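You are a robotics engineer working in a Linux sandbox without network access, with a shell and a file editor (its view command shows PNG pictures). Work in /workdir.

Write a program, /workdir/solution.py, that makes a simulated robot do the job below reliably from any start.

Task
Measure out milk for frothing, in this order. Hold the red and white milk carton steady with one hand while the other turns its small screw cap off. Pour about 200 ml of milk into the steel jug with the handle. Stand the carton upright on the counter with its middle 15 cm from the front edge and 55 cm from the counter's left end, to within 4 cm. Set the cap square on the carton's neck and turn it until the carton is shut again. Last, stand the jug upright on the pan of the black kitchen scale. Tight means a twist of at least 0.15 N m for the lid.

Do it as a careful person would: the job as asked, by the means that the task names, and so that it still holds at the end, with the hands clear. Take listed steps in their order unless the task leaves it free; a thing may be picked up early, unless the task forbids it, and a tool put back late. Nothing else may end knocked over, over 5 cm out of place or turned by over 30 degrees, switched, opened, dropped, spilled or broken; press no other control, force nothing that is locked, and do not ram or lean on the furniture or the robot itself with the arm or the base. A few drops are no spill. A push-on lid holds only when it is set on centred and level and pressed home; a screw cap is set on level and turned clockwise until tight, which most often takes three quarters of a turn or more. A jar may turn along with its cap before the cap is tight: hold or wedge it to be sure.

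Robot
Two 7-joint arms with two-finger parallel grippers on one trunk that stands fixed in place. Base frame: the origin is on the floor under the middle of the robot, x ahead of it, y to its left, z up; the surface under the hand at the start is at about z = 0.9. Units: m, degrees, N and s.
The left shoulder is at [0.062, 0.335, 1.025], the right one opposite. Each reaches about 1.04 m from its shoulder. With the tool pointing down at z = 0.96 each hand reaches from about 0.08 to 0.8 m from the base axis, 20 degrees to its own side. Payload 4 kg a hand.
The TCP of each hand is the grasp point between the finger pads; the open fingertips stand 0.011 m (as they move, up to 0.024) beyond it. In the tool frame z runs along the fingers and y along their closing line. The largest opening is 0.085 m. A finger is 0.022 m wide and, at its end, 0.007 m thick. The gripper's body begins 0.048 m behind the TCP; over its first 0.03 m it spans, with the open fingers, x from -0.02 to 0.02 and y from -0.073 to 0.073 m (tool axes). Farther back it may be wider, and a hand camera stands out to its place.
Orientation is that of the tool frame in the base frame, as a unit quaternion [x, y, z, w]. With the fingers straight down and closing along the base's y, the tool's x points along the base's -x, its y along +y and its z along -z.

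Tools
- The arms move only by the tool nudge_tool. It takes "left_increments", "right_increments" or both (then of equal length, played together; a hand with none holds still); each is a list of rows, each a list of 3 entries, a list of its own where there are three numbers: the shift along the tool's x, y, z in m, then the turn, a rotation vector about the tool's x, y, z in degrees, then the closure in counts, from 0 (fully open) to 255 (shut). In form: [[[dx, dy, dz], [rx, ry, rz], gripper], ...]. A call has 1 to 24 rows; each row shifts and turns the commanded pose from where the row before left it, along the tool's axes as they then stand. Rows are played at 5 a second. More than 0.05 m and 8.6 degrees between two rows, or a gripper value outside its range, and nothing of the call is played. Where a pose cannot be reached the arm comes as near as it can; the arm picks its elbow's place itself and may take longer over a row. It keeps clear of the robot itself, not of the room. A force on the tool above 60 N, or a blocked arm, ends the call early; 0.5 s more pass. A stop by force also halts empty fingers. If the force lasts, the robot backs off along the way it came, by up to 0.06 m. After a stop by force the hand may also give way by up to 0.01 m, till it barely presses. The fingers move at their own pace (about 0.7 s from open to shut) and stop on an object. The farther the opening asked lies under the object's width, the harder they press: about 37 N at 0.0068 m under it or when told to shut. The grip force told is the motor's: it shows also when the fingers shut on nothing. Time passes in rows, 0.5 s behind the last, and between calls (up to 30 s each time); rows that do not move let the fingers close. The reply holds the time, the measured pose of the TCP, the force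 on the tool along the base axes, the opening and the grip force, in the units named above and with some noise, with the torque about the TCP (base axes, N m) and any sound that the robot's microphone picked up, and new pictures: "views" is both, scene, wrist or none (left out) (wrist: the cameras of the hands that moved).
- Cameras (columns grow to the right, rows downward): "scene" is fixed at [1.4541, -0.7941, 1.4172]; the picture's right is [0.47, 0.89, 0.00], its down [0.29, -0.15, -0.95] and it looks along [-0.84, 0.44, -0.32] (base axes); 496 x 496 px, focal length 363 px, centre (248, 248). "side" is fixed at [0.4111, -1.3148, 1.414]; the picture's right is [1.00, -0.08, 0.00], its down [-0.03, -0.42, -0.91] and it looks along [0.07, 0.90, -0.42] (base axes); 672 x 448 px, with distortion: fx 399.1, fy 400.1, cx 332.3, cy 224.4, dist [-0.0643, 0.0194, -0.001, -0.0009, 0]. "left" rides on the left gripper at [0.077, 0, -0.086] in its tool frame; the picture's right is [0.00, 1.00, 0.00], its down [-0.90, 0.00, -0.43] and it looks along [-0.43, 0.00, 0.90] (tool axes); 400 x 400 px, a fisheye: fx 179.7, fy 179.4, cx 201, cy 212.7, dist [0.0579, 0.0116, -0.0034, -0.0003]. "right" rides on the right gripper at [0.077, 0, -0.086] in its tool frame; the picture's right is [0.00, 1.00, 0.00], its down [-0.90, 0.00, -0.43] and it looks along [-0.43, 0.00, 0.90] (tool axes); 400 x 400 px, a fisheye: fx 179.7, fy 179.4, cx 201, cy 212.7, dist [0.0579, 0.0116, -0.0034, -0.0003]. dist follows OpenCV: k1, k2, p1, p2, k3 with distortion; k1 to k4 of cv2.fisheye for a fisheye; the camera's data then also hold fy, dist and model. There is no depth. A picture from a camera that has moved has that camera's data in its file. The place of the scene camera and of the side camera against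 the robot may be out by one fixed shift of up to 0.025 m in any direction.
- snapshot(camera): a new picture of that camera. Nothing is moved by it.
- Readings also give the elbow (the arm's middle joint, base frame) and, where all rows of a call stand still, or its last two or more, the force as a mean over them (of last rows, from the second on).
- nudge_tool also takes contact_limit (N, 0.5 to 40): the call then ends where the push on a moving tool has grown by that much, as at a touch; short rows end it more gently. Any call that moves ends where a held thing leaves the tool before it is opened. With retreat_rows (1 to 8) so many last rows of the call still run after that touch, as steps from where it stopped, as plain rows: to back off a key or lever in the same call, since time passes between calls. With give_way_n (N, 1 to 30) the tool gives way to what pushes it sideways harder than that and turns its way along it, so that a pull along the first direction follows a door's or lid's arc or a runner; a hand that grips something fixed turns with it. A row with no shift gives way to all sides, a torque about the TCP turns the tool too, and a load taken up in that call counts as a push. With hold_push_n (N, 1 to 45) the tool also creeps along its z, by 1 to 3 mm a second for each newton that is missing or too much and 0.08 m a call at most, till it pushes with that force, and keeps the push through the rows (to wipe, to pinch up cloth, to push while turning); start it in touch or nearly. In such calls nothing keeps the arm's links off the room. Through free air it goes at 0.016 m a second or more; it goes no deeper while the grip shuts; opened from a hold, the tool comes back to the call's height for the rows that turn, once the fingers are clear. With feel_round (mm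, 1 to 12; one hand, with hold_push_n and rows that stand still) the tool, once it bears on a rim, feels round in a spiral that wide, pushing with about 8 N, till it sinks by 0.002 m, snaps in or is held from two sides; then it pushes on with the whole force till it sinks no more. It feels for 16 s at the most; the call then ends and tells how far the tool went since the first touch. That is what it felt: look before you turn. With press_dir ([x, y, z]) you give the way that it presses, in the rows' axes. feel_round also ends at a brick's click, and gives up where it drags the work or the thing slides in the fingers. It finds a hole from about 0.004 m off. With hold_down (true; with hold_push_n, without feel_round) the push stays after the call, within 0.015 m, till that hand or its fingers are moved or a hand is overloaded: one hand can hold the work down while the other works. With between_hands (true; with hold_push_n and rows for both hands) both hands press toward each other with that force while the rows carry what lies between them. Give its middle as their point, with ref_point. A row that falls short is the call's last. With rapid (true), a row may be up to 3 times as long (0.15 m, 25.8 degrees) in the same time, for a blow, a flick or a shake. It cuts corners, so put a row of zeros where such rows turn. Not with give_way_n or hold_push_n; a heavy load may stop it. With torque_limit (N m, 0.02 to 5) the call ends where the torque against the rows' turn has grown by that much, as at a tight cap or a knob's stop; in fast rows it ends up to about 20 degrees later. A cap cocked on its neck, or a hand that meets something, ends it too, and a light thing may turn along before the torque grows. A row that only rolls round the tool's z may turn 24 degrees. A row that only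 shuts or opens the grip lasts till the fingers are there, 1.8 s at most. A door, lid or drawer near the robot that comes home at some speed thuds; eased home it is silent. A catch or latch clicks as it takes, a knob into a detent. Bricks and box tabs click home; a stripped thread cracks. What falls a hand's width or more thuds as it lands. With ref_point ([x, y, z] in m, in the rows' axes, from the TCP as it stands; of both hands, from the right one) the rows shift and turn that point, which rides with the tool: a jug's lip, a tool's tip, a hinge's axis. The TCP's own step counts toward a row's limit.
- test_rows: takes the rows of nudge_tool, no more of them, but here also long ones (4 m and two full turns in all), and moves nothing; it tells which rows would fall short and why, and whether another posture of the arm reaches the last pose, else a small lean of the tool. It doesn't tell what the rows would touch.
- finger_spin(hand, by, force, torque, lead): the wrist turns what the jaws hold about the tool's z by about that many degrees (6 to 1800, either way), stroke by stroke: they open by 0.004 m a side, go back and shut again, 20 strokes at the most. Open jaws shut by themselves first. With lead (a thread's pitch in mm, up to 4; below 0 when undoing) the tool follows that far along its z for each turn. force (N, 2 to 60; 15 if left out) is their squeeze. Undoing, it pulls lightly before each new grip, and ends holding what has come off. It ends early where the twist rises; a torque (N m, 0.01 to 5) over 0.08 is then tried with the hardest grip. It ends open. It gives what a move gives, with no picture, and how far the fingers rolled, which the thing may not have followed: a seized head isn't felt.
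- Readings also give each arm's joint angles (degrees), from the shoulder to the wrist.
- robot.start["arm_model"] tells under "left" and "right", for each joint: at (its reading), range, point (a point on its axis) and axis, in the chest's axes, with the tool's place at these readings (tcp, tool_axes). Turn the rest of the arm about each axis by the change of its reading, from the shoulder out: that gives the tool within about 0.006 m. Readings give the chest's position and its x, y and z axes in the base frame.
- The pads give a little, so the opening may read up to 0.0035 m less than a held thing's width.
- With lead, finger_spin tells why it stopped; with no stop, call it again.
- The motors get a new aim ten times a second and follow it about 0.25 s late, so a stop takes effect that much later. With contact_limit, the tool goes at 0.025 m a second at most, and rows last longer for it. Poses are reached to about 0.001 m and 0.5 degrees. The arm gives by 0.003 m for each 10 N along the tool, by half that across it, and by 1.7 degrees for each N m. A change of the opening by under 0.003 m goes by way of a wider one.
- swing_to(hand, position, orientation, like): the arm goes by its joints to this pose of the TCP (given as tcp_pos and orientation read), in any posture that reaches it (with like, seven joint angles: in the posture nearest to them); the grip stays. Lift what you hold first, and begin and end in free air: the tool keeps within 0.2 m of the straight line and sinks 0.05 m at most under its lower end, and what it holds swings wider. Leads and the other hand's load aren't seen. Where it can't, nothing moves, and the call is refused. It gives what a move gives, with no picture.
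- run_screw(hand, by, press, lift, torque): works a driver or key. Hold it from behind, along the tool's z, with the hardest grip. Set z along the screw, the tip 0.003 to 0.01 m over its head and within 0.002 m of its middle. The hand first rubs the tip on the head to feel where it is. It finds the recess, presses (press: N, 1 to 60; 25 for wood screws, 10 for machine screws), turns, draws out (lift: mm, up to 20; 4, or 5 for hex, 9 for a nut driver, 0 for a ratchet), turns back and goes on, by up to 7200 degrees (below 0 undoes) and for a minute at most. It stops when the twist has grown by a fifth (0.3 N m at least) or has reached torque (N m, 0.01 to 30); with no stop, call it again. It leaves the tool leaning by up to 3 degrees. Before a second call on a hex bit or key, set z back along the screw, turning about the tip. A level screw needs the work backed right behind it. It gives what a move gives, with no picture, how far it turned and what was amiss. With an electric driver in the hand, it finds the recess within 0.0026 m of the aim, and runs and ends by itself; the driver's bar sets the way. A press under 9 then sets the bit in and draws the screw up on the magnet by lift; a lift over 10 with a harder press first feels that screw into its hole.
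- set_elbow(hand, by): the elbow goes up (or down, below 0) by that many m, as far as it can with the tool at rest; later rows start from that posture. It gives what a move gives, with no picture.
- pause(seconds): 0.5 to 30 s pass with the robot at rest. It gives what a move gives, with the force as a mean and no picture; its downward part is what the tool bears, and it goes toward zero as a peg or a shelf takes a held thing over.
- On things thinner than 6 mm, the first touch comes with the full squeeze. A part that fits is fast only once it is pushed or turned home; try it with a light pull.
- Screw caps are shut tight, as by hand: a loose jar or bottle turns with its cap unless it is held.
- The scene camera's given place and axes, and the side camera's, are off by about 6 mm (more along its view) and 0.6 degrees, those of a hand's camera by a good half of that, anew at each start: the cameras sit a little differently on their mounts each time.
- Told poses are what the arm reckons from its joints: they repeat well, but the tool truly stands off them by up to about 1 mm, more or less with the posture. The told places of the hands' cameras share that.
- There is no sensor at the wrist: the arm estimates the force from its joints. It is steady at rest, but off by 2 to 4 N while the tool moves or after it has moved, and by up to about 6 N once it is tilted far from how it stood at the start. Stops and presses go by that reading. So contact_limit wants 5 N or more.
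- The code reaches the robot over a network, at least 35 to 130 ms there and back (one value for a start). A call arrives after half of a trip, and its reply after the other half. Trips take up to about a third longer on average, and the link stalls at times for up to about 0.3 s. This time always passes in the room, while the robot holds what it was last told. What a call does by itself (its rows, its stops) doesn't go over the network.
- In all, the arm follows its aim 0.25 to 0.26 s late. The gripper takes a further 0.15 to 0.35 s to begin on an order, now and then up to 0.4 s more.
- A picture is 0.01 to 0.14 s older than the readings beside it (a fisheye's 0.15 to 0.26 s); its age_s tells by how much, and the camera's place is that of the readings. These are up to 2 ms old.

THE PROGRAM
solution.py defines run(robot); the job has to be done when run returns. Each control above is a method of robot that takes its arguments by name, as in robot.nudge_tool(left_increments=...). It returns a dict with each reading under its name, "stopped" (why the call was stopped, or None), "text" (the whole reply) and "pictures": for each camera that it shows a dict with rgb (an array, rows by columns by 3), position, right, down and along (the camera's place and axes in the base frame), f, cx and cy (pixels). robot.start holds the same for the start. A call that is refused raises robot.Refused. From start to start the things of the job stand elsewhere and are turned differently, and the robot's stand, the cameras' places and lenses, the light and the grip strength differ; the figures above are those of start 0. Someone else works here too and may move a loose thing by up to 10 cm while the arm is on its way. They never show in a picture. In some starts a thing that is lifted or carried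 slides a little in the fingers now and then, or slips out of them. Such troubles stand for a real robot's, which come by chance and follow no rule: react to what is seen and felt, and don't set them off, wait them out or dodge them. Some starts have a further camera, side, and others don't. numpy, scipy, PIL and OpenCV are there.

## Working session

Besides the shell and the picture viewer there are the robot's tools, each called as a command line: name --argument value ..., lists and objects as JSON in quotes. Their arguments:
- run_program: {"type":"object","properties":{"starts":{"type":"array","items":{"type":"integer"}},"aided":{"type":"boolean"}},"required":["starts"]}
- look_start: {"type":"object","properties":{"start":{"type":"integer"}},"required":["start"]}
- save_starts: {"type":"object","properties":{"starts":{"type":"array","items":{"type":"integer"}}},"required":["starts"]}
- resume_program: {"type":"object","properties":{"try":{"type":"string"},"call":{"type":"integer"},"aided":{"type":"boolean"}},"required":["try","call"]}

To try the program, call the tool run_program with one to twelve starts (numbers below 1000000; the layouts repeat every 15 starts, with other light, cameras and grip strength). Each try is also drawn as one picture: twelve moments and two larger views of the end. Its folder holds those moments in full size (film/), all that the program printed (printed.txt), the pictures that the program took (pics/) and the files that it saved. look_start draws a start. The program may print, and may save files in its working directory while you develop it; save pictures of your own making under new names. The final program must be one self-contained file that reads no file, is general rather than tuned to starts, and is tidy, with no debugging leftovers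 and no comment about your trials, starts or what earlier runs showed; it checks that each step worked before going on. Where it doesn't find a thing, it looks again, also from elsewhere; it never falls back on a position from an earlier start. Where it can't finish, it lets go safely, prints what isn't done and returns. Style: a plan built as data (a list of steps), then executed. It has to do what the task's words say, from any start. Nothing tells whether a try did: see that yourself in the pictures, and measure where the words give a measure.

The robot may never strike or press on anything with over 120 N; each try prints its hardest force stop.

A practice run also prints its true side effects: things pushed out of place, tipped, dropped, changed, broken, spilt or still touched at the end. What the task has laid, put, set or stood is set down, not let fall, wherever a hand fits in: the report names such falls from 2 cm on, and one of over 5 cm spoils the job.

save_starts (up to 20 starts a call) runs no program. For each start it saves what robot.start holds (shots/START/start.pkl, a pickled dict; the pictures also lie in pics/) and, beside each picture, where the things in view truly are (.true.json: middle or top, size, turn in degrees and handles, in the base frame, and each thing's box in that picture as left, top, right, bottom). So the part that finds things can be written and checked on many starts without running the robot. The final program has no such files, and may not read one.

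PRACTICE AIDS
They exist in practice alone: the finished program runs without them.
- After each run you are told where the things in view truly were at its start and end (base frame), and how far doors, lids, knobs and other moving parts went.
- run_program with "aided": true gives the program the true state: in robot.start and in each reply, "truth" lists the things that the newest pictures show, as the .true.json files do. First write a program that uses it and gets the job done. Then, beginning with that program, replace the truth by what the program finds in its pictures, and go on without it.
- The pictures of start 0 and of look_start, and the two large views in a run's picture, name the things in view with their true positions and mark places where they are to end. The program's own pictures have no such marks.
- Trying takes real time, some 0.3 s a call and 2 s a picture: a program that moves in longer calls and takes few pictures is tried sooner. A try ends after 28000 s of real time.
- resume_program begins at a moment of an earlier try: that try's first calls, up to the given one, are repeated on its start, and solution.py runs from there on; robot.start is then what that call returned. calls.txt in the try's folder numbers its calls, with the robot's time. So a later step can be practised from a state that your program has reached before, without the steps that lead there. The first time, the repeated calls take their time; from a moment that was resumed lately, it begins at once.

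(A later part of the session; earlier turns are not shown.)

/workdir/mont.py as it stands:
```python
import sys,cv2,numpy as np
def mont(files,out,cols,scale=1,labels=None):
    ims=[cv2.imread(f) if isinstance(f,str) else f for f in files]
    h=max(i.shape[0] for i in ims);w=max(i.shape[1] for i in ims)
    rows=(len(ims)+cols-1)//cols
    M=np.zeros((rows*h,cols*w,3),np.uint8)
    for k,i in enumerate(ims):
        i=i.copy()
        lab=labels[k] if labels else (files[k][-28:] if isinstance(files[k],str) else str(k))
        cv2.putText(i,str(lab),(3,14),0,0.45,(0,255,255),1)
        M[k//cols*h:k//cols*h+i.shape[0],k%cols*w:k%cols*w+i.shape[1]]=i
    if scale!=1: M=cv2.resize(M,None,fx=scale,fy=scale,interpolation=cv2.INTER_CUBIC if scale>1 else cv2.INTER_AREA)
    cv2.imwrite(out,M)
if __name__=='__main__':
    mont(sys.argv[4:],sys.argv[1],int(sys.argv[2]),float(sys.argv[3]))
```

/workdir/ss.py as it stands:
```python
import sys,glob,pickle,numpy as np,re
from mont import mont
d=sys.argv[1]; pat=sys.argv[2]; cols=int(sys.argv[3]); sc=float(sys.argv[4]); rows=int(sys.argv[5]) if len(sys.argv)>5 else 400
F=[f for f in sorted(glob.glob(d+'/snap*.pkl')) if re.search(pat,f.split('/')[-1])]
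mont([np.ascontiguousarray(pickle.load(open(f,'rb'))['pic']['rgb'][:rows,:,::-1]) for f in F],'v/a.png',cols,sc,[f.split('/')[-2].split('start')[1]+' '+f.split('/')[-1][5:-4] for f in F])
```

```bash
cd /workdir && for s in 11 14 1 6 7; do echo "== $s"; grep -n -E "recap|uncap|While" runs/014_start$s/printed.txt | grep -E "feel|spin|While|take|jaws|snap" | cut -c1-260 | head -34; done
```

```text
== 11
65:  snap 19 uncap.inspect C[0.495,-0.327,1.017]44/0 J[0.536,-0.004,0.955]52/0 L[0.495,-0.328,1.131]44/0
67:  snap 20 uncap C[0.495,-0.327,1.017]44/0 J[0.536,-0.004,0.955]52/0 L[0.495,-0.328,1.131]44/0
70:  131.5 uncap.spin r (98s) P[0.4948,-0.3273,1.1553] J[-22,21,-37,65,12,98,160] F[1.2,-0.1,-0.3] w0.0269 g30.1  fingers rolled: -351.0 | strokes: 4 | stopped: it has come off its thread and is still held
74:  142.1 uncap.feel r (4s) P[0.4754,-0.4876,0.9237] J[-22,26,-1,98,0,57,20] F[1.0,-0.7,1.7] w0.0269 g29.6  
75:  143.6 uncap.jaws r (3s) P[0.4749,-0.4874,0.9234] J[-21,26,-1,98,0,57,20] F[0.0,-0.6,-0.1] w0.0853 g0.0  
78:  snap 21 uncap.inspect C[0.495,-0.327,1.016]44/0 J[0.536,-0.004,0.955]52/0 L[0.476,-0.486,0.905]-134/0
123:  snap 35 recap.inspect C[0.507,-0.25,1.016]45/0 J[0.536,-0.004,0.955]52/0 L[0.476,-0.486,0.905]-134/0
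126:  snap 36 recap.inspect C[0.507,-0.25,1.016]45/0 J[0.536,-0.004,0.955]52/0 L[0.476,-0.486,0.905]-134/0
129:  211.5 recap.feel r (5s) P[0.4752,-0.4876,0.9241] J[-17,25,6,98,-3,57,24] F[0.0,0.0,0.3] w0.0483 g0.1  
130:  213.4 recap.jaws r (6s) P[0.4752,-0.488,0.9246] J[-17,25,6,98,-3,57,24] F[0.4,0.4,-0.5] w0.0269 g29.8  
132:  219.4 recap.feel r (7s) P[0.5075,-0.2506,1.1572] J[10,20,0,62,0,99,-10] F[1.4,0.1,0.4] w0.0269 g29.7  stopped in row 7 (right hand): FORCE
133:While trying to screw the cap on tight: the cap does not sit on the neck
169:  snap 45 uncap.inspect C[0.507,-0.251,1.016]44/0 J[0.536,-0.004,0.955]52/0 L[0.476,-0.488,0.905]-134/0
171:  snap 46 uncap C[0.507,-0.251,1.016]44/0 J[0.536,-0.004,0.955]52/0 L[0.476,-0.488,0.905]-134/0
174:  snap 47 recap.inspect C[0.507,-0.251,1.016]44/0 J[0.536,-0.004,0.955]52/0 L[0.476,-0.488,0.905]-134/0
177:  snap 48 recap.inspect C[0.507,-0.251,1.016]44/0 J[0.536,-0.004,0.955]52/0 L[0.476,-0.488,0.905]-134/0
180:  274.8 recap.feel r (4s) P[0.4765,-0.4881,0.9242] J[-19,26,3,98,-2,57,23] F[0.0,-0.6,0.2] w0.0483 g0.0  
181:  276.2 recap.jaws r (4s) P[0.4765,-0.4881,0.9244] J[-19,25,3,98,-2,57,23] F[0.0,-0.6,0.1] w0.0269 g30.0  
183:  282.8 recap.feel r (7s) P[0.5069,-0.2505,1.1462] J[8,20,-3,64,1,96,-11] F[0.9,-0.8,0.8] w0.0269 g30.0  
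184:While trying to screw the cap on tight: the cap does not sit on the neck
222:  snap 57 uncap.inspect C[0.506,-0.255,1.017]44/0 J[0.536,-0.004,0.955]52/0 L[0.475,-0.488,0.905]-132/0
224:  snap 58 uncap C[0.506,-0.255,1.017]44/0 J[0.536,-0.004,0.955]52/0 L[0.475,-0.488,0.905]-132/0
227:  snap 59 recap.inspect C[0.506,-0.255,1.017]44/0 J[0.536,-0.004,0.955]52/0 L[0.475,-0.488,0.905]-132/0
230:  snap 60 recap.inspect C[0.506,-0.255,1.017]44/0 J[0.536,-0.004,0.955]52/0 L[0.475,-0.488,0.905]-132/0
233:  340.7 recap.feel r (4s) P[0.4754,-0.4872,0.9243] J[-21,26,0,97,0,57,21] F[0.7,-1.5,0.2] w0.0479 g0.0  
234:  342.4 recap.jaws r (4s) P[0.4753,-0.4871,0.9244] J[-21,26,0,97,0,57,21] F[0.8,-1.4,0.3] w0.0269 g29.6  
236:  349.2 recap.feel r (5s) P[0.5058,-0.2546,1.157] J[6,19,-5,63,2,98,-11] F[0.4,-0.3,0.1] w0.0269 g29.9  stopped in row 7 (right hand): FORCE
237:While trying to screw the cap on tight: the cap does not sit on the neck
273:  snap 69 uncap.inspect C[0.506,-0.255,1.016]43/0 J[0.536,-0.004,0.955]52/0 L[0.474,-0.488,0.905]-132/0
275:  snap 70 uncap C[0.506,-0.255,1.016]43/0 J[0.536,-0.004,0.955]52/0 L[0.474,-0.488,0.905]-132/0
278:  snap 71 recap.inspect C[0.506,-0.255,1.016]43/0 J[0.536,-0.004,0.955]52/0 L[0.474,-0.488,0.905]-132/0
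281:  snap 72 recap.inspect C[0.506,-0.255,1.016]43/0 J[0.536,-0.004,0.955]52/0 L[0.474,-0.488,0.905]-132/0
284:  405.3 recap.feel r (4s) P[0.4737,-0.4886,0.9252] J[-23,25,-2,98,1,57,20] F[-0.4,0.0,-1.0] w0.0483 g0.0  
285:  406.9 recap.jaws r (4s) P[0.4737,-0.4886,0.9253] J[-23,25,-2,98,1,57,20] F[-0.4,0.2,-0.9] w0.0269 g29.5  
== 14
65:  snap 19 uncap.inspect C[0.543,-0.378,1.017]-44/0 J[0.535,-0.057,0.955]51/0 L[0.544,-0.377,1.131]-44/0
67:  snap 20 uncap C[0.543,-0.378,1.017]-44/0 J[0.535,-0.057,0.955]51/0 L[0.544,-0.377,1.131]-44/0
70:  131.0 uncap.spin r (99s) P[0.5439,-0.3771,1.156] J[-21,28,-32,53,15,102,156] F[1.2,-0.1,3.0] w0.0267 g35.9  fingers rolled: -341.0 | strokes: 4 | stopped: it has come off its thread and is still held
74:  141.2 uncap.feel r (4s) P[0.5233,-0.539,0.9238] J[-24,33,1,85,-1,62,25] F[-0.7,-0.5,1.6] w0.0267 g35.6  
75:  142.6 uncap.jaws r (3s) P[0.5227,-0.5385,0.9231] J[-24,33,1,84,-1,63,25] F[-0.1,-0.5,0.5] w0.0853 g0.1  
78:  snap 21 uncap.inspect C[0.544,-0.377,1.016]-44/0 J[0.535,-0.057,0.955]51/0 L[0.528,-0.539,0.905]131/0
125:  snap 35 recap.inspect C[0.556,-0.302,1.017]-45/0 J[0.535,-0.057,0.955]51/0 L[0.528,-0.539,0.905]131/0
128:  snap 36 recap.inspect C[0.556,-0.302,1.016]-45/0 J[0.535,-0.057,0.955]51/0 L[0.528,-0.539,0.905]131/0
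131:  213.3 recap.feel r (5s) P[0.5256,-0.5379,0.9234] J[-21,33,5,84,-3,63,26] F[0.3,0.3,1.2] w0.0484 g0.0  
132:  214.6 recap.jaws r (4s) P[0.5262,-0.5385,0.924] J[-21,33,5,84,-3,63,26] F[-0.3,0.4,0.8] w0.0267 g35.9  
134:  220.8 recap.feel r (7s) P[0.5563,-0.3022,1.157] J[4,27,3,51,-2,102,-2] F[-1.4,0.7,1.6] w0.0267 g35.9  stopped in row 7 (right hand): FORCE
135:While trying to screw the cap on tight: the cap does not sit on the neck
171:  snap 45 uncap.inspect C[0.556,-0.302,1.016]-46/0 J[0.535,-0.057,0.955]51/0 L[0.524,-0.539,0.905]131/0
173:  snap 46 uncap C[0.556,-0.302,1.016]-46/0 J[0.535,-0.057,0.955]51/0 L[0.524,-0.539,0.905]131/0
176:  snap 47 recap.inspect C[0.556,-0.302,1.016]-46/0 J[0.535,-0.057,0.955]51/0 L[0.524,-0.539,0.905]131/0
179:  snap 48 recap.inspect C[0.556,-0.302,1.016]-46/0 J[0.535,-0.057,0.955]51/0 L[0.524,-0.539,0.905]131/0
182:  277.2 recap.feel r (4s) P[0.5246,-0.5397,0.9242] J[-25,33,0,84,0,63,25] F[0.2,0.6,1.7] w0.0487 g0.0  
183:  279.0 recap.jaws r (6s) P[0.5246,-0.5395,0.9242] J[-25,33,0,84,0,63,25] F[-0.3,0.5,1.8] w0.0267 g35.6  
185:  285.5 recap.feel r (8s) P[0.5562,-0.3027,1.1528] J[2,27,-2,52,1,101,-4] F[-0.5,1.3,0.7] w0.0267 g35.8  stopped in row 9 (right hand): FORCE
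186:  314.7 recap.spin r (82s) P[0.5558,-0.3022,1.15] J[6,26,6,53,-3,101,-36] F[-1.3,1.3,1.0] w0.0409 g0.0  fingers rolled: 260.0 | strokes: 4 | stopped: the twist at the wrist rose to the torque asked for
189:  snap 49 recap.inspect C[0.556,-0.302,1.016]-45/0 J[0.535,-0.057,0.955]51/0 L[0.556,-0.302,1.131]-139/0
191:  snap 50 recap C[0.556,-0.302,1.016]-45/0 J[0.535,-0.057,0.955]51/0 L[0.556,-0.302,1.131]-139/0
== 1
67:  snap 19 uncap.inspect C[0.494,-0.38,1.016]-135/0 J[0.537,-0.055,0.955]53/0 L[0.494,-0.38,1.131]-135/0
69:  snap 20 uncap C[0.494,-0.38,1.016]-135/0 J[0.537,-0.055,0.955]53/0 L[0.494,-0.38,1.131]-135/0
72:  129.7 uncap.spin r (98s) P[0.494,-0.3801,1.1556] J[-26,20,-30,65,10,98,159] F[-0.2,-0.3,-0.8] w0.0267 g40.7  fingers rolled: -341.0 | strokes: 4 | stopped: it has come off its thread and is still held
76:  139.9 uncap.feel r (5s) P[0.4752,-0.5392,0.924] J[-25,28,3,94,-1,59,28] F[-0.4,0.5,2.8] w0.0267 g40.2  
77:  141.6 uncap.jaws r (4s) P[0.4751,-0.5391,0.9239] J[-25,28,3,94,-2,59,28] F[0.2,0.6,0.5] w0.0849 g0.0  
80:  snap 21 uncap.inspect C[0.494,-0.38,1.016]-136/0 J[0.537,-0.055,0.955]53/0 L[0.475,-0.539,0.905]48/0
89:While trying to pour the milk into the jug: the carton has shifted in the fingers
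127:While trying to pour the milk into the jug: the carton has shifted in the fingers
211:  snap 56 recap.inspect C[0.507,-0.302,1.016]-135/0 J[0.537,-0.055,0.955]53/0 L[0.475,-0.539,0.905]48/0
214:  snap 57 recap.inspect C[0.507,-0.302,1.016]-135/0 J[0.537,-0.055,0.955]53/0 L[0.475,-0.539,0.905]48/0
217:  345.4 recap.feel r (4s) P[0.4767,-0.5398,0.9248] J[-35,29,-12,93,6,59,21] F[0.2,-0.1,0.5] w0.0487 g0.1  
218:  346.7 recap.jaws r (3s) P[0.4767,-0.5398,0.9248] J[-35,29,-12,93,6,59,21] F[-0.1,-0.1,0.0] w0.0267 g40.6  
220:  353.5 recap.feel r (7s) P[0.5081,-0.3012,1.1481] J[-8,20,-18,64,6,97,-9] F[0.1,-0.5,4.6] w0.0267 g40.6  
221:While trying to screw the cap on tight: the cap does not sit on the neck
257:  snap 66 uncap.inspect C[0.51,-0.306,1.016]-134/0 J[0.537,-0.055,0.955]53/0 L[0.474,-0.538,0.905]50/0
259:  snap 67 uncap C[0.51,-0.306,1.016]-134/0 J[0.537,-0.055,0.955]53/0 L[0.474,-0.538,0.905]50/0
262:  snap 68 recap.inspect C[0.51,-0.306,1.016]-134/0 J[0.537,-0.055,0.955]53/0 L[0.474,-0.538,0.905]50/0
265:  snap 69 recap.inspect C[0.51,-0.306,1.016]-134/0 J[0.537,-0.055,0.955]53/0 L[0.474,-0.538,0.905]50/0
268:  410.9 recap.feel r (4s) P[0.4755,-0.5367,0.9243] J[-36,28,-15,94,8,58,19] F[-0.1,0.7,0.5] w0.0484 g0.1  
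269:  412.8 recap.jaws r (4s) P[0.4753,-0.5367,0.9244] J[-36,28,-15,94,8,58,19] F[-0.4,0.3,0.7] w0.0267 g40.7  
271:  419.2 recap.feel r (9s) P[0.5098,-0.3059,1.1526] J[-9,20,-20,63,7,98,-9] F[0.1,-0.6,0.3] w0.0267 g40.7  stopped in row 9 (right hand): FORCE
272:  448.9 recap.spin r (91s) P[0.5092,-0.3059,1.1501] J[-1,20,-6,64,2,97,-43] F[-0.5,-0.5,0.3] w0.0409 g0.1  fingers rolled: 251.0 | strokes: 4 | stopped: the twist at the wrist rose to the torque asked for
275:  snap 70 recap.inspect C[0.509,-0.306,1.016]-134/0 J[0.537,-0.055,0.955]53/0 L[0.509,-0.306,1.131]139/0
277:  snap 71 recap C[0.509,-0.306,1.017]-134/0 J[0.537,-0.055,0.955]53/0 L[0.509,-0.306,1.131]139/0
300:While trying to stand the jug on the scale: the right hand was held up: stopped in row 12 (right hand): the held thing left the tool; the commanded pose is now the measured one
328:While trying to stand the jug on the scale: the jug is not to be seen
354:While trying to stand the jug on the scale: the jug is not to be seen
380:While trying to stand the jug on the scale: the jug is not to be seen
== 6
70:  snap 19 uncap.inspect C[0.543,-0.383,1.016]-45/0 J[0.536,-0.054,0.955]61/0 L[0.543,-0.383,1.131]-45/0
72:  snap 20 uncap C[0.543,-0.383,1.016]-45/0 J[0.536,-0.054,0.955]61/0 L[0.543,-0.383,1.131]-45/0
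75:  136.2 uncap.spin r (94s) P[0.5425,-0.3843,1.1556] J[-21,27,-29,54,13,102,158] F[0.9,0.5,-0.4] w0.0273 g33.6  fingers rolled: -341.0 | strokes: 4 | stopped: it has come off its thread and is still held
79:  146.6 uncap.feel r (5s) P[0.5235,-0.5424,0.9238] J[-23,33,3,84,-2,63,26] F[-0.4,0.0,3.0] w0.0267 g33.7  
80:  147.9 uncap.jaws r (4s) P[0.5232,-0.5416,0.9222] J[-23,33,3,84,-2,63,26] F[-0.8,-0.4,0.1] w0.0853 g0.0  
83:  snap 21 uncap.inspect C[0.543,-0.383,1.016]-45/0 J[0.536,-0.054,0.955]61/0 L[0.524,-0.543,0.905]131/0
115:While trying to stand the carton at its place: the carton has shifted in the fingers
178:  snap 46 recap.inspect C[0.555,-0.304,1.016]-45/0 J[0.536,-0.054,0.955]61/0 L[0.524,-0.543,0.905]131/0
181:  snap 47 recap.inspect C[0.555,-0.304,1.017]-45/0 J[0.536,-0.054,0.955]61/0 L[0.524,-0.543,0.905]131/0
184:  282.3 recap.feel r (4s) P[0.5228,-0.5432,0.9257] J[-27,33,-4,84,2,63,23] F[1.4,0.2,0.3] w0.0487 g0.1  
185:  284.0 recap.jaws r (4s) P[0.5227,-0.5432,0.9255] J[-27,33,-4,84,2,63,23] F[0.7,0.4,0.2] w0.0267 g34.3  
187:  291.1 recap.feel r (8s) P[0.5541,-0.3043,1.1509] J[0,26,-5,53,2,100,-4] F[-0.6,-1.1,0.6] w0.0267 g34.0  stopped in row 9 (right hand): FORCE
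188:  320.4 recap.spin r (82s) P[0.5541,-0.3039,1.1484] J[5,26,4,53,-2,101,-38] F[0.1,0.9,-1.3] w0.0409 g0.0  fingers rolled: 250.0 | strokes: 4 | stopped: the twist at the wrist rose to the torque asked for
191:  snap 48 recap.inspect C[0.555,-0.304,1.017]-45/0 J[0.536,-0.054,0.955]61/0 L[0.555,-0.304,1.131]-140/0
193:  snap 49 recap C[0.555,-0.304,1.017]-45/0 J[0.536,-0.054,0.955]61/0 L[0.555,-0.304,1.131]-140/0
== 7
72:  snap 21 uncap.inspect C[0.544,-0.33,1.016]-135/0 J[0.54,-0.005,0.955]48/0 L[0.544,-0.33,1.131]-135/0
74:  snap 22 uncap C[0.544,-0.33,1.016]-135/0 J[0.54,-0.005,0.955]48/0 L[0.544,-0.33,1.131]-135/0
77:  139.0 uncap.spin r (93s) P[0.5431,-0.3302,1.1556] J[-18,28,-35,54,16,102,159] F[0.5,0.1,0.4] w0.0268 g32.8  fingers rolled: -351.0 | strokes: 4 | stopped: it has come off its thread and is still held
81:  149.8 uncap.feel r (4s) P[0.5237,-0.491,0.9233] J[-19,31,0,88,0,61,19] F[-0.3,-1.4,2.3] w0.0268 g32.5  
82:  151.4 uncap.jaws r (3s) P[0.5237,-0.4909,0.9232] J[-19,31,0,88,0,61,19] F[-0.3,-1.6,1.5] w0.0852 g0.1  
85:  snap 23 uncap.inspect C[0.544,-0.33,1.016]-135/0 J[0.54,-0.005,0.955]48/0 L[0.523,-0.491,0.905]47/0
119:While trying to stand the carton at its place: the carton has shifted in the fingers
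156:  snap 43 recap.inspect C[0.551,-0.25,1.016]-134/0 J[0.54,-0.005,0.955]48/0 L[0.523,-0.491,0.905]47/0
159:  snap 44 recap.inspect C[0.551,-0.25,1.016]-134/0 J[0.54,-0.005,0.955]48/0 L[0.523,-0.491,0.905]47/0
162:  255.2 recap.feel r (4s) P[0.5219,-0.491,0.9245] J[-22,31,-3,88,2,61,18] F[0.9,-0.7,1.6] w0.0484 g0.0  
163:  257.1 recap.jaws r (5s) P[0.5219,-0.4909,0.9244] J[-22,31,-3,88,2,61,18] F[0.8,-0.5,1.6] w0.0268 g32.2  
165:  263.9 recap.feel r (8s) P[0.5499,-0.25,1.1529] J[7,27,-5,52,3,102,-11] F[1.0,-0.6,2.2] w0.0268 g33.2  stopped in row 9 (right hand): FORCE
166:  293.6 recap.spin r (95s) P[0.5508,-0.2499,1.1502] J[11,27,4,52,-2,101,-48] F[1.4,0.4,0.2] w0.0408 g0.1  fingers rolled: 251.0 | strokes: 4 | stopped: the twist at the wrist rose to the torque asked for
169:  snap 45 recap.inspect C[0.551,-0.25,1.016]-134/0 J[0.54,-0.005,0.955]48/0 L[0.551,-0.25,1.131]138/0
171:  snap 46 recap C[0.551,-0.25,1.016]-134/0 J[0.54,-0.005,0.955]48/0 L[0.551,-0.25,1.131]138/0
198:While trying to stand the jug on the scale: the jug is not where it was
208:While trying to stand the jug on the scale: the jug is not where it was
```

```bash
cd /workdir && sed -n '121,146p;178,196p' runs/014_start11/printed.txt | cut -c1-230; echo; sed -n '209,232p' runs/014_start1/printed.txt | cut -c1-230
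```

```text
The jug holds about 215 ml.
  205.6 recap.fly r (12s) P[0.4299,-0.2487,1.1836] J[6,10,-8,70,1,100,-13] F[-0.4,-0.5,0.3] w0.0853 g0.0  
  snap 35 recap.inspect C[0.507,-0.25,1.016]45/0 J[0.536,-0.004,0.955]52/0 L[0.476,-0.486,0.905]-134/0
    = locate [ 0.5068 -0.2501] 44.7167 0.9977 1.0
  208.8 recap.fly r (11s) P[0.396,-0.488,0.9759] J[-19,13,7,106,-2,62,27] F[0.6,1.0,0.1] w0.0853 g0.1  
  snap 36 recap.inspect C[0.507,-0.25,1.016]45/0 J[0.536,-0.004,0.955]52/0 L[0.476,-0.486,0.905]-134/0
    = locate [ 0.4761 -0.4869] -0.0 0.9743 1.0
  210.0 recap r (4s) P[0.4774,-0.486,0.9493] J[-17,24,6,95,-3,61,23] F[1.5,0.3,-0.7] w0.0483 g0.0  
  211.5 recap.feel r (5s) P[0.4752,-0.4876,0.9241] J[-17,25,6,98,-3,57,24] F[0.0,0.0,0.3] w0.0483 g0.1  
  213.4 recap.jaws r (6s) P[0.4752,-0.488,0.9246] J[-17,25,6,98,-3,57,24] F[0.4,0.4,-0.5] w0.0269 g29.8  
  217.5 recap.carry r (16s) P[0.5058,-0.2489,1.1647] J[10,20,0,60,0,100,-10] F[1.4,-0.1,0.1] w0.0269 g29.6  
  219.4 recap.feel r (7s) P[0.5075,-0.2506,1.1572] J[10,20,0,62,0,99,-10] F[1.4,0.1,0.4] w0.0269 g29.7  stopped in row 7 (right hand): FORCE
While trying to screw the cap on tight: the cap does not sit on the neck
  snap 37 recover C[0.507,-0.25,1.016]45/0 J[0.536,-0.004,0.955]52/0 L[0.508,-0.251,1.138]-134/0
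    = carton_slide -0.0 0.0749 0.999
  220.5 recover.feel l (4s) P[0.5048,-0.2478,1.0185] J[59,47,2,111,-13,-69,3] F[0.6,-0.9,3.0] w0.0673 g29.2 t0.00 
  221.8 recover.jaws l (4s) P[0.5046,-0.248,1.0162] J[59,47,2,111,-13,-69,3] F[-0.1,-0.9,-0.3] w0.0853 g0.1 t0.00 
  223.2 recover.carry r (4s) P[0.5068,-0.2509,1.1904] J[10,21,0,54,0,105,-10] F[0.3,-0.6,0.4] w0.0269 g30.0  
  227.1 recover.carry r (9s) P[0.4746,-0.4874,0.9367] J[-17,24,6,97,-3,59,23] F[0.7,0.8,0.7] w0.0269 g29.6  
  228.5 recover.feel r (3s) P[0.4754,-0.488,0.9245] J[-17,25,5,98,-3,57,24] F[-0.6,0.4,2.0] w0.0269 g29.3  
  229.8 recover.jaws r (3s) P[0.4752,-0.4882,0.9239] J[-17,25,5,98,-3,57,24] F[-0.4,0.1,0.7] w0.0853 g0.0  
  230.7 recover.back_off r (3s) P[0.4747,-0.4874,0.9729] J[-17,22,6,93,-2,65,23] F[0.3,0.0,-0.5] w0.0853 g0.0  
  231.5 recover.jaws r (1s) P[0.475,-0.4875,0.9726] J[-17,22,6,93,-2,65,23] F[0.2,-0.1,-0.2] w0.0853 g0.0  
  232.6 recover.back_off r (2s) P[0.4753,-0.4875,1.0337] J[-17,19,6,85,-2,76,23] F[0.2,-0.2,0.3] w0.0853 g0.1  
  234.6 recover.fly r (4s) P[0.3976,-0.4805,1.267] J[-22,1,9,67,-8,100,28] F[0.6,-1.4,0.3] w0.0853 g0.0  
  235.3 recover.jaws l (1s) P[0.5048,-0.2481,1.0161] J[59,48,2,111,-13,-69,3] F[-0.2,0.4,0.4] w0.0853 g0.0 t0.00 
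    = locate [ 0.4767 -0.4884] -0.0 0.9629 1.0
  273.3 recap r (3s) P[0.4779,-0.4882,0.9496] J[-19,24,3,94,-1,62,22] F[1.1,-0.7,0.0] w0.0483 g0.0  
  274.8 recap.feel r (4s) P[0.4765,-0.4881,0.9242] J[-19,26,3,98,-2,57,23] F[0.0,-0.6,0.2] w0.0483 g0.0  
  276.2 recap.jaws r (4s) P[0.4765,-0.4881,0.9244] J[-19,25,3,98,-2,57,23] F[0.0,-0.6,0.1] w0.0269 g30.0  
  280.5 recap.carry r (14s) P[0.5071,-0.2499,1.164] J[8,20,-3,60,1,100,-11] F[0.4,-1.1,0.5] w0.0269 g29.8  
  282.8 recap.feel r (7s) P[0.5069,-0.2505,1.1462] J[8,20,-3,64,1,96,-11] F[0.9,-0.8,0.8] w0.0269 g30.0  
While trying to screw the cap on tight: the cap does not sit on the neck
  snap 49 recover C[0.507,-0.251,1.017]44/0 J[0.536,-0.004,0.955]52/0 L[0.507,-0.251,1.134]-130/0
    = carton_slide -0.0 0.0 0.9944
  283.9 recover.feel l (3s) P[0.5065,-0.2504,1.0205] J[56,47,-2,111,-13,-68,6] F[-2.9,2.1,6.8] w0.0673 g29.8 t0.00 
  285.4 recover.jaws l (4s) P[0.5065,-0.2503,1.0204] J[56,47,-2,111,-13,-68,6] F[-0.4,0.1,1.2] w0.0853 g0.1 t0.08 
  287.0 recover.carry r (4s) P[0.5065,-0.2516,1.1904] J[9,21,-2,54,1,105,-11] F[-0.9,-1.5,0.4] w0.0269 g30.2  
  290.9 recover.carry r (8s) P[0.4762,-0.4866,0.9374] J[-19,24,3,96,-2,59,23] F[1.2,-1.3,0.2] w0.0265 g29.7  
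  292.2 recover.feel r (4s) P[0.4746,-0.4876,0.9237] J[-19,25,3,98,-2,57,23] F[-0.8,-0.3,3.0] w0.0265 g30.2  
  293.8 recover.jaws r (3s) P[0.4746,-0.4876,0.9233] J[-19,25,4,98,-2,57,23] F[0.1,-0.5,0.6] w0.0853 g0.0  
  294.7 recover.back_off r (2s) P[0.4746,-0.4883,0.973] J[-18,22,4,93,-2,65,23] F[-0.2,-0.3,-1.2] w0.0853 g0.0  
  295.4 recover.jaws r (1s) P[0.4749,-0.4883,0.9727] J[-18,22,4,93,-2,65,23] F[-0.2,-0.4,-1.2] w0.0853 g0.1  
  296.6 recover.back_off r (2s) P[0.475,-0.488,1.0332] J[-18,19,4,85,-1,75,22] F[1.0,0.2,-0.6] w0.0853 g0.1  
  299.3 recover.fly r (4s) P[0.4,-0.4799,1.2661] J[-24,1,7,66,-8,99,28] F[-0.2,-1.3,-0.4] w0.0853 g0.1  

The jug holds about 203 ml.
  338.5 recap.fly r (8s) P[0.4309,-0.3014,1.1832] J[-16,10,-25,71,4,100,-9] F[0.8,0.0,-0.3] w0.0853 g0.1  
  snap 56 recap.inspect C[0.507,-0.302,1.016]-135/0 J[0.537,-0.055,0.955]53/0 L[0.475,-0.539,0.905]48/0
    = locate [ 0.5076 -0.301 ] 44.7103 1.0039 1.0
  341.9 recap.fly r (8s) P[0.3988,-0.5394,0.9756] J[-42,17,-12,100,4,63,28] F[0.1,-0.9,0.1] w0.0853 g0.0  
  snap 57 recap.inspect C[0.507,-0.302,1.016]-135/0 J[0.537,-0.055,0.955]53/0 L[0.475,-0.539,0.905]48/0
    = locate [ 0.4766 -0.539 ] 0.0 0.9745 1.0
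  343.7 recap r (4s) P[0.477,-0.5383,0.9487] J[-35,27,-12,90,6,63,21] F[-0.6,-0.5,0.3] w0.0487 g0.0  
  345.4 recap.feel r (4s) P[0.4767,-0.5398,0.9248] J[-35,29,-12,93,6,59,21] F[0.2,-0.1,0.5] w0.0487 g0.1  
  346.7 recap.jaws r (3s) P[0.4767,-0.5398,0.9248] J[-35,29,-12,93,6,59,21] F[-0.1,-0.1,0.0] w0.0267 g40.6  
  351.1 recap.carry r (15s) P[0.507,-0.3006,1.1654] J[-7,20,-18,61,6,100,-8] F[0.0,-0.6,1.4] w0.0267 g40.7  
  353.5 recap.feel r (7s) P[0.5081,-0.3012,1.1481] J[-8,20,-18,64,6,97,-9] F[0.1,-0.5,4.6] w0.0267 g40.6  
While trying to screw the cap on tight: the cap does not sit on the neck
  snap 58 recover C[0.507,-0.302,1.017]-135/0 J[0.537,-0.055,0.955]53/0 L[0.507,-0.302,1.134]49/0
    = carton_slide -0.0 0.1846 0.9985
  354.6 recover.feel l (3s) P[0.5051,-0.299,1.0203] J[62,50,2,102,-18,-63,7] F[-1.9,4.5,3.9] w0.0667 g39.9 t0.16 
  356.2 recover.jaws l (4s) P[0.5049,-0.2988,1.0203] J[62,50,2,102,-18,-63,7] F[-0.9,1.6,1.3] w0.0853 g0.1 t0.23 
  357.7 recover.carry r (3s) P[0.5076,-0.3015,1.1875] J[-6,21,-17,56,6,104,-8] F[-0.1,0.3,-0.4] w0.0267 g40.3  
  361.9 recover.carry r (8s) P[0.4748,-0.5383,0.9384] J[-34,28,-11,92,6,61,21] F[-0.8,-0.5,0.4] w0.0267 g40.2  
  363.2 recover.feel r (3s) P[0.4743,-0.5385,0.9239] J[-35,28,-11,94,6,58,22] F[-0.3,-0.4,1.0] w0.0267 g41.1  
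  364.8 recover.jaws r (2s) P[0.4744,-0.5385,0.9237] J[-35,28,-11,94,6,58,22] F[0.1,-0.6,-0.5] w0.0853 g0.1  
  365.7 recover.back_off r (1s) P[0.4752,-0.5392,0.9731] J[-34,26,-11,88,6,67,22] F[-0.1,-1.1,-0.6] w0.0853 g0.0  
  366.5 recover.jaws r (1s) P[0.4752,-0.539,0.9726] J[-34,26,-11,88,6,67,22] F[-0.4,-0.9,0.0] w0.0853 g0.0  
  367.6 recover.back_off r (2s) P[0.4746,-0.5391,1.0333] J[-35,23,-11,81,4,77,23] F[0.1,-0.1,-0.6] w0.0853 g0.0  
```

```bash
cd /workdir && ls runs; for d in runs/01[0-3]_*; do echo "== $d"; grep -E "recap|cap_on|seat|screw" $d/printed.txt | grep -E "feel|spin|While" | cut -c1-200 | head -6; done
```

```text
002_start12
004_start9
005_start9
006_start9
007_start9
008_start9
009_start9
010_start0
010_start13
010_start5
011_start1
011_start13
011_start2
011_start3
011_start4
011_start5
012_start10
012_start11
012_start12
012_start14
012_start15
012_start17
012_start24
012_start6
012_start7
012_start8
013_start1
013_start10
013_start11
013_start14
013_start6
013_start7
014_start1
014_start10
014_start11
014_start14
014_start6
014_start7
== runs/010_start0
== runs/010_start13
== runs/010_start5
== runs/011_start1
== runs/011_start13
== runs/011_start2
== runs/011_start3
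== runs/011_start4
== runs/011_start5
== runs/012_start10
== runs/012_start11
== runs/012_start12
== runs/012_start14
== runs/012_start15
== runs/012_start17
== runs/012_start24
== runs/012_start6
== runs/012_start7
== runs/012_start8
== runs/013_start1
== runs/013_start10
== runs/013_start11
== runs/013_start14
== runs/013_start6
== runs/013_start7
```

```bash
cd /workdir && grep -n -E " 21[3-9]\.| 220\.|=21[3-9]|21[3-9]\.[0-9]" runs/014_start11/calls.txt | cut -c1-200 | head; head -5 runs/014_start11/calls.txt | cut -c1-200; cat src/e6.py
```

```text
103:103 213.4 s nudge_tool
104:104 217.5 s nudge_tool
105:105 219.4 s nudge_tool
106:106 219.5 s snapshot
107:107 220.5 s nudge_tool
1 7.8 s swing_to
2 15.4 s swing_to
3 16.2 s nudge_tool
4 16.2 s snapshot
5 17.0 s nudge_tool
def run(robot):
    b = Bot(robot); b.grip['left']=255; b.grip['right']=255
    J=np.array([0.52,0.0195,0]); C = np.array([0.4895,-0.2798,0]); G=np.array([0.5,-0.2,0])
    AZ=-25; tip=unit(AZ+90)
    def at(theta, back, z):
        R=tool_axes(AZ,90,-theta)
        return J-back*tip+[0,0,z]-0.113*R[:,0], R
    b.call('pause',seconds=4); b.snap('right','q82b')
    b.move('left', *at(68,0.018,1.066), step=0.01, turn=4); b.snap('right','back68')
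    b.move('left', *at(50,0.03,1.09), step=0.01, turn=4)
    p,R=b.pose('right'); b.move('right', p+[0,0,0.1])
    b.move('left', *at(0,0.14,1.148), step=0.02, turn=4)
    b.move('left', G+[0,0,1.035], tool_axes(-45,90), step=0.02, turn=4)
    r=b.move('left', G+[0,0,1.0185], step=0.004, contact_limit=8)
    tr(b)
    for n,(cam,R) in enumerate([(J+0.115*unit(AZ)+0.015*tip+[0,0,1.21],tool_axes(65,25)),(J-0.05*unit(45)+[0,0,1.17],tool_axes(45,25)),(J+[0,0,1.17],tool_axes(45,5))]):
        b.move('right', cam-R@np.array([0.077,0,-0.086]), R); b.snap('right',f'level{n}')
    b.move('right', [0.5,-0.05,1.2], tool_axes(45,10))
    b.move('right', G+[0,0,1.2], tool_axes(90,0))
    b.move('right', G+[0,0,1.2], tool_axes(170.7,0)); b.snap('right','neck')
    off=b.pose('left')[0]-[0.4904, -0.2797, 1.02]
    P=np.array([0.4889, -0.279, 1.1558])+off
    b.move('right', P+[0,0,0.005], step=0.02); b.snap('right','over')
    r=b.move('right', P+[0,0,-0.009], step=0.002, contact_limit=6); print(extra(r)); tr(b,'right')
```

```bash
cd /workdir && cp solution.py dev_backup.py && cat > solution.py <<'EOF'
import numpy as np
def show(r):
    print(r['time'], r['right_tcp_pos'], r['right_ft_force'], r['right_width'], r['right_grasp_force'], ' | '.join(l for l in r['text'].split('\n') if not l.startswith(('left_', 'right_', 'chest', 'time', 'head pan'))))
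def tr(robot):
    r = robot.snapshot(camera='right')
    print([(t['name'], t['centre'], t['tilt']) for t in r['truth'] if t['name'] in ('lid', 'milk carton')])
def run(robot):
    show(robot.start); tr(robot)
    still = [[[0,0,0],[0,0,0],255]]*2
    r = robot.nudge_tool(right_increments=still, hold_push_n=8, feel_round=3); show(r); tr(robot)
    r = robot.finger_spin(hand='right', by=540, force=30, lead=3, torque=0.3); show(r); tr(robot)
EOF
```

```text
(no output)
```

resume_program --try "014_start11" --call 105 --aided true

```text
start 11: the program ran to its end; ended at 266 s after 5 calls; force stops 0; side effects: milk is still touched; picture: runs/015_start11/film.png
truly, at the start (base frame, m): milk carton middle [0.522, -0.202, 1.016], turned 86.0 degrees; steel milk jug middle [0.423, -0.002, 0.955], turned 122.0 degrees; counter front strip top [0.48, -0.35, 0.9], turned -90.0 degrees; kitchen scale pan top [0.748, 0.18, 0.918], turned -90.0 degrees; lid middle [0.522, -0.202, 1.131], turned 86.0 degrees; cup lid middle [0.65, 0.0, 0.906], turned -75.0 degrees
truly, at the end (base frame, m): milk carton middle [0.507, -0.25, 1.016], turned 45.0 degrees; steel milk jug middle [0.536, -0.004, 0.955], turned 52.0 degrees; counter front strip top [0.48, -0.35, 0.9], turned -90.0 degrees; kitchen scale pan top [0.748, 0.18, 0.918], turned -90.0 degrees; lid middle [0.507, -0.25, 1.131], turned -45.0 degrees; paper cup middle [0.66, -0.24, 0.959], turned -100.0 degrees; paper cup middle [0.675, -0.125, 0.959], turned -80.0 degrees; left tray key middle [0.705, -0.364, 0.942], slid to -0.0 (shut 0.0, open 0.002); middle tray key middle [0.705, -0.408, 0.942], slid to -0.0 (shut 0.0, open 0.002); ice key middle [0.752, -0.364, 0.955], slid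 to -0.0 (shut 0.0, open 0.002); plastic cup middle [0.785, -0.23, 0.959], turned -90.0 degrees; right tray key middle [0.705, -0.452, 0.942], slid to -0.0 (shut 0.0, open 0.002); cold water key middle [0.752, -0.408, 0.955], slid to -0.0 (shut 0.0, open 0.002); cup lid middle [0.65, 0.0, 0.906], turned -75.0 degrees; pump switch middle [0.704, -0.496, 0.948], turned to 90.0 degrees (shut 0.0, open 90.0); hot tap key middle [0.752, -0.452, 0.955], slid to -0.0 (shut 0.0, open 0.002)
truly, parts that move: left tray key slides from 0 (shut) to 2 (open) mm: -0 at the start, -0 to -0 on the way, -0 at the end; middle tray key slides from 0 (shut) to 2 (open) mm: -0 at the start, -0 to -0 on the way, -0 at the end; ice key slides from 0 (shut) to 2 (open) mm: -0 at the start, -0 to -0 on the way, -0 at the end; cold water key slides from 0 (shut) to 2 (open) mm: -0 at the start, -0 to -0 on the way, -0 at the end; right tray key slides from 0 (shut) to 2 (open) mm: -0 at the start, -0 to -0 on the way, -0 at the end; pump switch turns from 0 (shut) to 90 (open) degrees: 90 at the start, 90 to 90 on the way, 90 at the end; hot tap key slides from 0 (shut) to 2 (open) mm: -0 at the start, -0 to -0 on the way, -0 at the end; soda key slides from 0 (shut) to 2 (open) mm: -0 at the start, -0 to -0 on the way, -0 at the end
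219.4 [0.5073, -0.2507, 1.1574] [1.4, 0.1, 0.4] 0.0269 29.7 right joints allow a turn about the tool's z of: [180.0, -200.0] | stopped in row 7 (right hand): the force on the tool changed by as much as was asked; the commanded pose now lies on the row's line, as far along as the tool got
[('milk carton', [0.507, -0.25, 1.016], 0), ('lid', [0.508, -0.251, 1.138], 0)]
236.6 [0.5051, -0.2492, 1.1532] [2.6, -0.7, 7.1] 0.0269 29.4 right joints allow a turn about the tool's z of: [180.0, -200.0] | the right tool went since the first touch: [-0.0022, 0.0014, -0.0042]
[('milk carton', [0.506, -0.25, 1.017], 0), ('lid', [0.506, -0.249, 1.134], 1)]
266.1 [0.5066, -0.25, 1.1499] [-0.3, -0.6, 0.7] 0.0411 0.1 fingers rolled: 251.0 | strokes: 4 | stopped: the twist at the wrist rose to the torque asked for
[('milk carton', [0.507, -0.25, 1.016], 0), ('lid', [0.507, -0.25, 1.131], 0)]
```

```bash
cd /workdir && cp dev_backup.py solution.py; sed -n '286,312p' runs/014_start1/printed.txt | cut -c1-250; echo; sed -n '180,216p' runs/014_start7/printed.txt | cut -c1-230; python3 ss.py 'runs/014_start*' '_weigh\.pkl' 3 1.2
```

```text
    = locate [ 0.5096 -0.3059] -44.7014 1.0046 1.0
  471.1 weigh.fly r (4s) P[0.4154,-0.0164,1.2621] J[26,12,-28,59,16,91,-25] F[-1.6,-0.7,-0.6] w0.0853 g0.0  
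  snap 73 weigh.scan C[0.509,-0.306,1.016]-134/0 J[0.537,-0.055,0.955]53/0 L[0.509,-0.306,1.131]139/0
  473.3 weigh.fly r (4s) P[0.4799,-0.0954,1.1075] J[8,14,-28,83,8,70,-6] F[-1.6,-0.2,1.0] w0.0853 g0.0  
  snap 74 weigh.inspect C[0.509,-0.306,1.016]-134/0 J[0.537,-0.055,0.955]53/0 L[0.509,-0.306,1.131]139/0
    = locate [ 0.525  -0.0678] 52.0737 1.048 0.8866
  477.3 weigh r (6s) P[0.4749,-0.1098,1.0249] J[21,5,9,139,-127,30,146] F[-3.0,1.6,-0.5] w0.0853 g0.2  
  snap 75 weigh.confirm C[0.509,-0.306,1.016]-134/0 J[0.537,-0.055,0.955]53/0 L[0.509,-0.306,1.131]139/0
  480.7 weigh.feel r (6s) P[0.5206,-0.0713,0.988] J[27,17,10,135,-142,34,156] F[-3.3,0.6,-1.2] w0.0853 g0.1  
  482.3 weigh.jaws r (3s) P[0.5208,-0.0713,0.9885] J[27,17,10,135,-142,35,157] F[-3.1,-0.8,2.4] w0.0744 g40.5  
  486.5 weigh.carry r (28s) P[0.5723,0.0944,1.031] J[52,24,18,109,-147,13,143] F[-3.3,0.8,-5.9] w0.0691 g39.9  
  snap 76 weigh C[0.509,-0.306,1.016]-134/0 J[0.578,0.104,0.966]54/0 L[0.509,-0.306,1.131]139/0
    = rim_height 1.054
  489.4 weigh.carry r (20s) P[0.6775,0.0939,1.0341] J[26,34,-9,91,-123,3,131] F[-1.9,1.2,-1.6] w0.0264 g1.8  stopped in row 12 (right hand): the held thing left the tool; the commanded pose is now the measured one
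While trying to stand the jug on the scale: the right hand was held up: stopped in row 12 (right hand): the held thing left the tool; the commanded pose is now the measured one
  490.9 recover.holds l (15s) P[0.2,0.1201,1.2195] J[48,-7,-6,81,-1,106,0] F[1.0,-1.1,-1.0] w0.0853 g0.1 t90.00 
  492.5 recover.jaws r (11s) P[0.6768,0.0949,1.036] J[26,34,-9,91,-123,3,131] F[-2.3,1.5,-0.3] w0.0853 g0.0  
  493.3 recover.jaws r (1s) P[0.6768,0.0949,1.0359] J[26,34,-9,91,-123,3,131] F[-2.3,1.7,-0.4] w0.0853 g0.1  
  494.6 recover.back_off r (2s) P[0.6378,0.0607,1.0666] J[20,26,-14,99,-120,3,129] F[-2.9,1.8,-1.8] w0.0853 g0.0  
  496.7 recover r (4s) P[0.5232,-0.0175,1.2191] J[-49,19,-98,101,-137,-26,152] F[-2.7,1.0,-2.1] w0.0853 g0.0  
  505.4 recover.swing r (13s) P[0.3978,-0.3299,1.2666] J[-7,-4,-6,71,-1,98,1] F[-0.4,1.5,0.6] w0.0853 g0.1  
  507.1 recover.fly r (4s) P[0.3985,-0.4807,1.2672] J[-19,1,12,67,-8,99,29] F[-0.8,1.1,-0.6] w0.0853 g0.0  
  510.6 weigh.fly r (5s) P[0.4153,-0.0154,1.2615] J[28,11,-26,59,15,91,-25] F[-0.9,0.8,-0.1] w0.0853 g0.1  
  snap 77 weigh.scan C[0.509,-0.306,1.016]-134/0 J[0.605,0.069,0.955]52/0 L[0.509,-0.306,1.131]139/0
  513.3 weigh.fly r (4s) P[0.6541,0.0793,1.099] J[26,40,-21,47,17,67,-7] F[-3.0,1.2,0.1] w0.0853 g0.0  
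  snap 78 weigh.inspect C[0.509,-0.306,1.016]-134/0 J[0.605,0.069,0.955]52/0 L[0.509,-0.306,1.131]139/0
    = locate [0.6833 0.0715] 138.0321 1.0033 0.3918

    = locate [ 0.5501 -0.2506] -44.6125 0.9995 1.0
  317.7 weigh.fly r (4s) P[0.4135,-0.0163,1.2618] J[33,10,-18,60,12,90,-23] F[1.3,0.2,-0.5] w0.0852 g0.1  
  snap 48 weigh.scan C[0.551,-0.25,1.016]-134/0 J[0.54,-0.005,0.955]48/0 L[0.551,-0.25,1.131]138/0
  319.5 weigh.fly r (3s) P[0.4842,-0.0491,1.106] J[22,17,-16,78,6,70,-4] F[0.9,0.4,0.7] w0.0852 g0.1  
  snap 49 weigh.inspect C[0.551,-0.25,1.016]-134/0 J[0.54,-0.005,0.955]48/0 L[0.551,-0.25,1.131]138/0
    = locate [ 0.5279 -0.019 ] 47.6835 1.0234 0.9072
  323.9 weigh r (6s) P[0.4783,-0.0611,1.0253] J[35,7,11,137,-144,25,155] F[-0.1,-2.7,0.0] w0.0852 g0.0  
  snap 50 weigh.confirm C[0.551,-0.25,1.016]-134/0 J[0.54,-0.005,0.955]48/0 L[0.551,-0.25,1.131]138/0
  327.4 weigh.feel r (5s) P[0.5233,-0.0233,0.988] J[43,19,19,131,-148,32,155] F[-0.4,-0.7,-0.1] w0.0852 g0.0  
  329.3 weigh.jaws r (3s) P[0.5229,-0.023,0.9882] J[42,19,19,131,-147,31,154] F[0.4,-1.3,-0.8] w0.0744 g32.3  
  334.6 weigh.carry r (15s) P[0.6214,0.1941,1.0315] J[51,35,11,88,-139,2,133] F[-0.3,-1.8,-5.1] w0.0744 g32.4  
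  snap 51 weigh C[0.551,-0.25,1.016]-134/0 J[0.639,0.212,0.999]48/1
    = rim_height 1.0535
  339.6 weigh.carry r (11s) P[0.81,0.1947,1.0323] J[22,59,-34,46,-137,-24,165] F[1.1,-1.1,-3.7] w0.0744 g32.7  
  341.8 weigh.feel r (5s) P[0.8114,0.1946,1.0059] J[22,61,-33,48,-136,-20,162] F[1.5,-0.9,1.2] w0.0744 g33.2  
  344.6 weigh.jaws r (5s) P[0.8116,0.1946,1.0046] J[22,61,-33,48,-135,-20,162] F[1.2,-0.5,-0.6] w0.0852 g0.1  
  346.1 weigh.back_off r (3s) P[0.7526,0.145,1.0465] J[17,47,-31,69,-129,-14,149] F[-0.2,-2.8,-0.5] w0.0852 g0.0  
  snap 52 weigh.confirm C[0.551,-0.25,1.016]-134/0 J[0.829,0.213,0.973]48/0
While trying to stand the jug on the scale: the jug is not where it was
  347.0 recover.jaws r (1s) P[0.7527,0.145,1.0461] J[17,47,-31,68,-129,-14,149] F[0.1,-2.4,-0.2] w0.0852 g0.0  
  348.3 recover.back_off r (2s) P[0.7142,0.1122,1.0822] J[13,39,-32,78,-132,-13,150] F[0.2,-1.4,-0.1] w0.0852 g0.0  
  350.7 recover r (3s) P[0.5232,-0.0167,1.2201] J[-50,16,-96,101,-148,-25,161] F[-0.3,-1.1,-1.8] w0.0852 g0.0  
  359.7 recover.swing r (11s) P[0.3979,-0.3302,1.2669] J[-1,-4,0,72,0,98,1] F[0.3,1.2,0.9] w0.0852 g0.0  
  361.5 recover.fly r (2s) P[0.3974,-0.48,1.2681] J[-14,1,17,67,-8,100,28] F[0.5,0.6,1.1] w0.0852 g0.1  
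  365.1 weigh.fly r (5s) P[0.4141,-0.0166,1.2607] J[27,11,-27,60,15,90,-25] F[1.2,1.4,0.1] w0.0852 g0.1  
  snap 53 weigh.scan C[0.551,-0.25,1.016]-134/0 J[0.829,0.213,0.973]48/0 L[0.551,-0.25,1.131]138/0
  369.7 weigh.fly r (5s) P[0.7541,0.146,1.0537] J[29,43,-6,68,-20,12,26] F[-1.1,-1.5,0.1] w0.0852 g0.1  
  snap 54 weigh.confirm C[0.551,-0.25,1.016]-134/0 J[0.829,0.213,0.973]48/0
While trying to stand the jug on the scale: the jug is not where it was
  370.6 recover.jaws r (1s) P[0.7541,0.1465,1.0539] J[29,44,-6,68,-20,12,26] F[-0.8,-1.6,0.5] w0.0852 g0.1  
  371.8 recover.back_off r (2s) P[0.7134,0.1124,1.0854] J[26,35,-8,78,-20,10,27] F[1.6,-1.5,-1.3] w0.0852 g0.1  
  374.7 recover r (4s) P[0.5235,-0.0169,1.2202] J[10,-1,-19,102,-25,24,29] F[1.4,-1.6,0.1] w0.0852 g0.1  
  379.2 recover.swing r (6s) P[0.3982,-0.3295,1.2669] J[-5,-4,-4,71,-1,98,1] F[1.2,0.4,0.4] w0.0852 g0.1  
  381.0 recover.fly r (3s) P[0.3985,-0.4802,1.2676] J[-18,1,13,67,-8,99,29] F[-0.1,-0.2,2.5] w0.0852 g0.1  
  385.2 weigh.fly r (5s) P[0.4139,-0.0172,1.2622] J[27,11,-26,59,14,91,-24] F[0.6,-1.5,-0.9] w0.0852 g0.0  
  snap 55 weigh.scan C[0.551,-0.25,1.016]-134/0 J[0.829,0.213,0.973]48/0 L[0.551,-0.25,1.131]138/0
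  389.6 weigh.fly r (6s) P[0.753,0.1453,1.0549] J[29,43,-5,68,-21,11,27] F[1.1,-2.7,0.0] w0.0852 g0.1  
```

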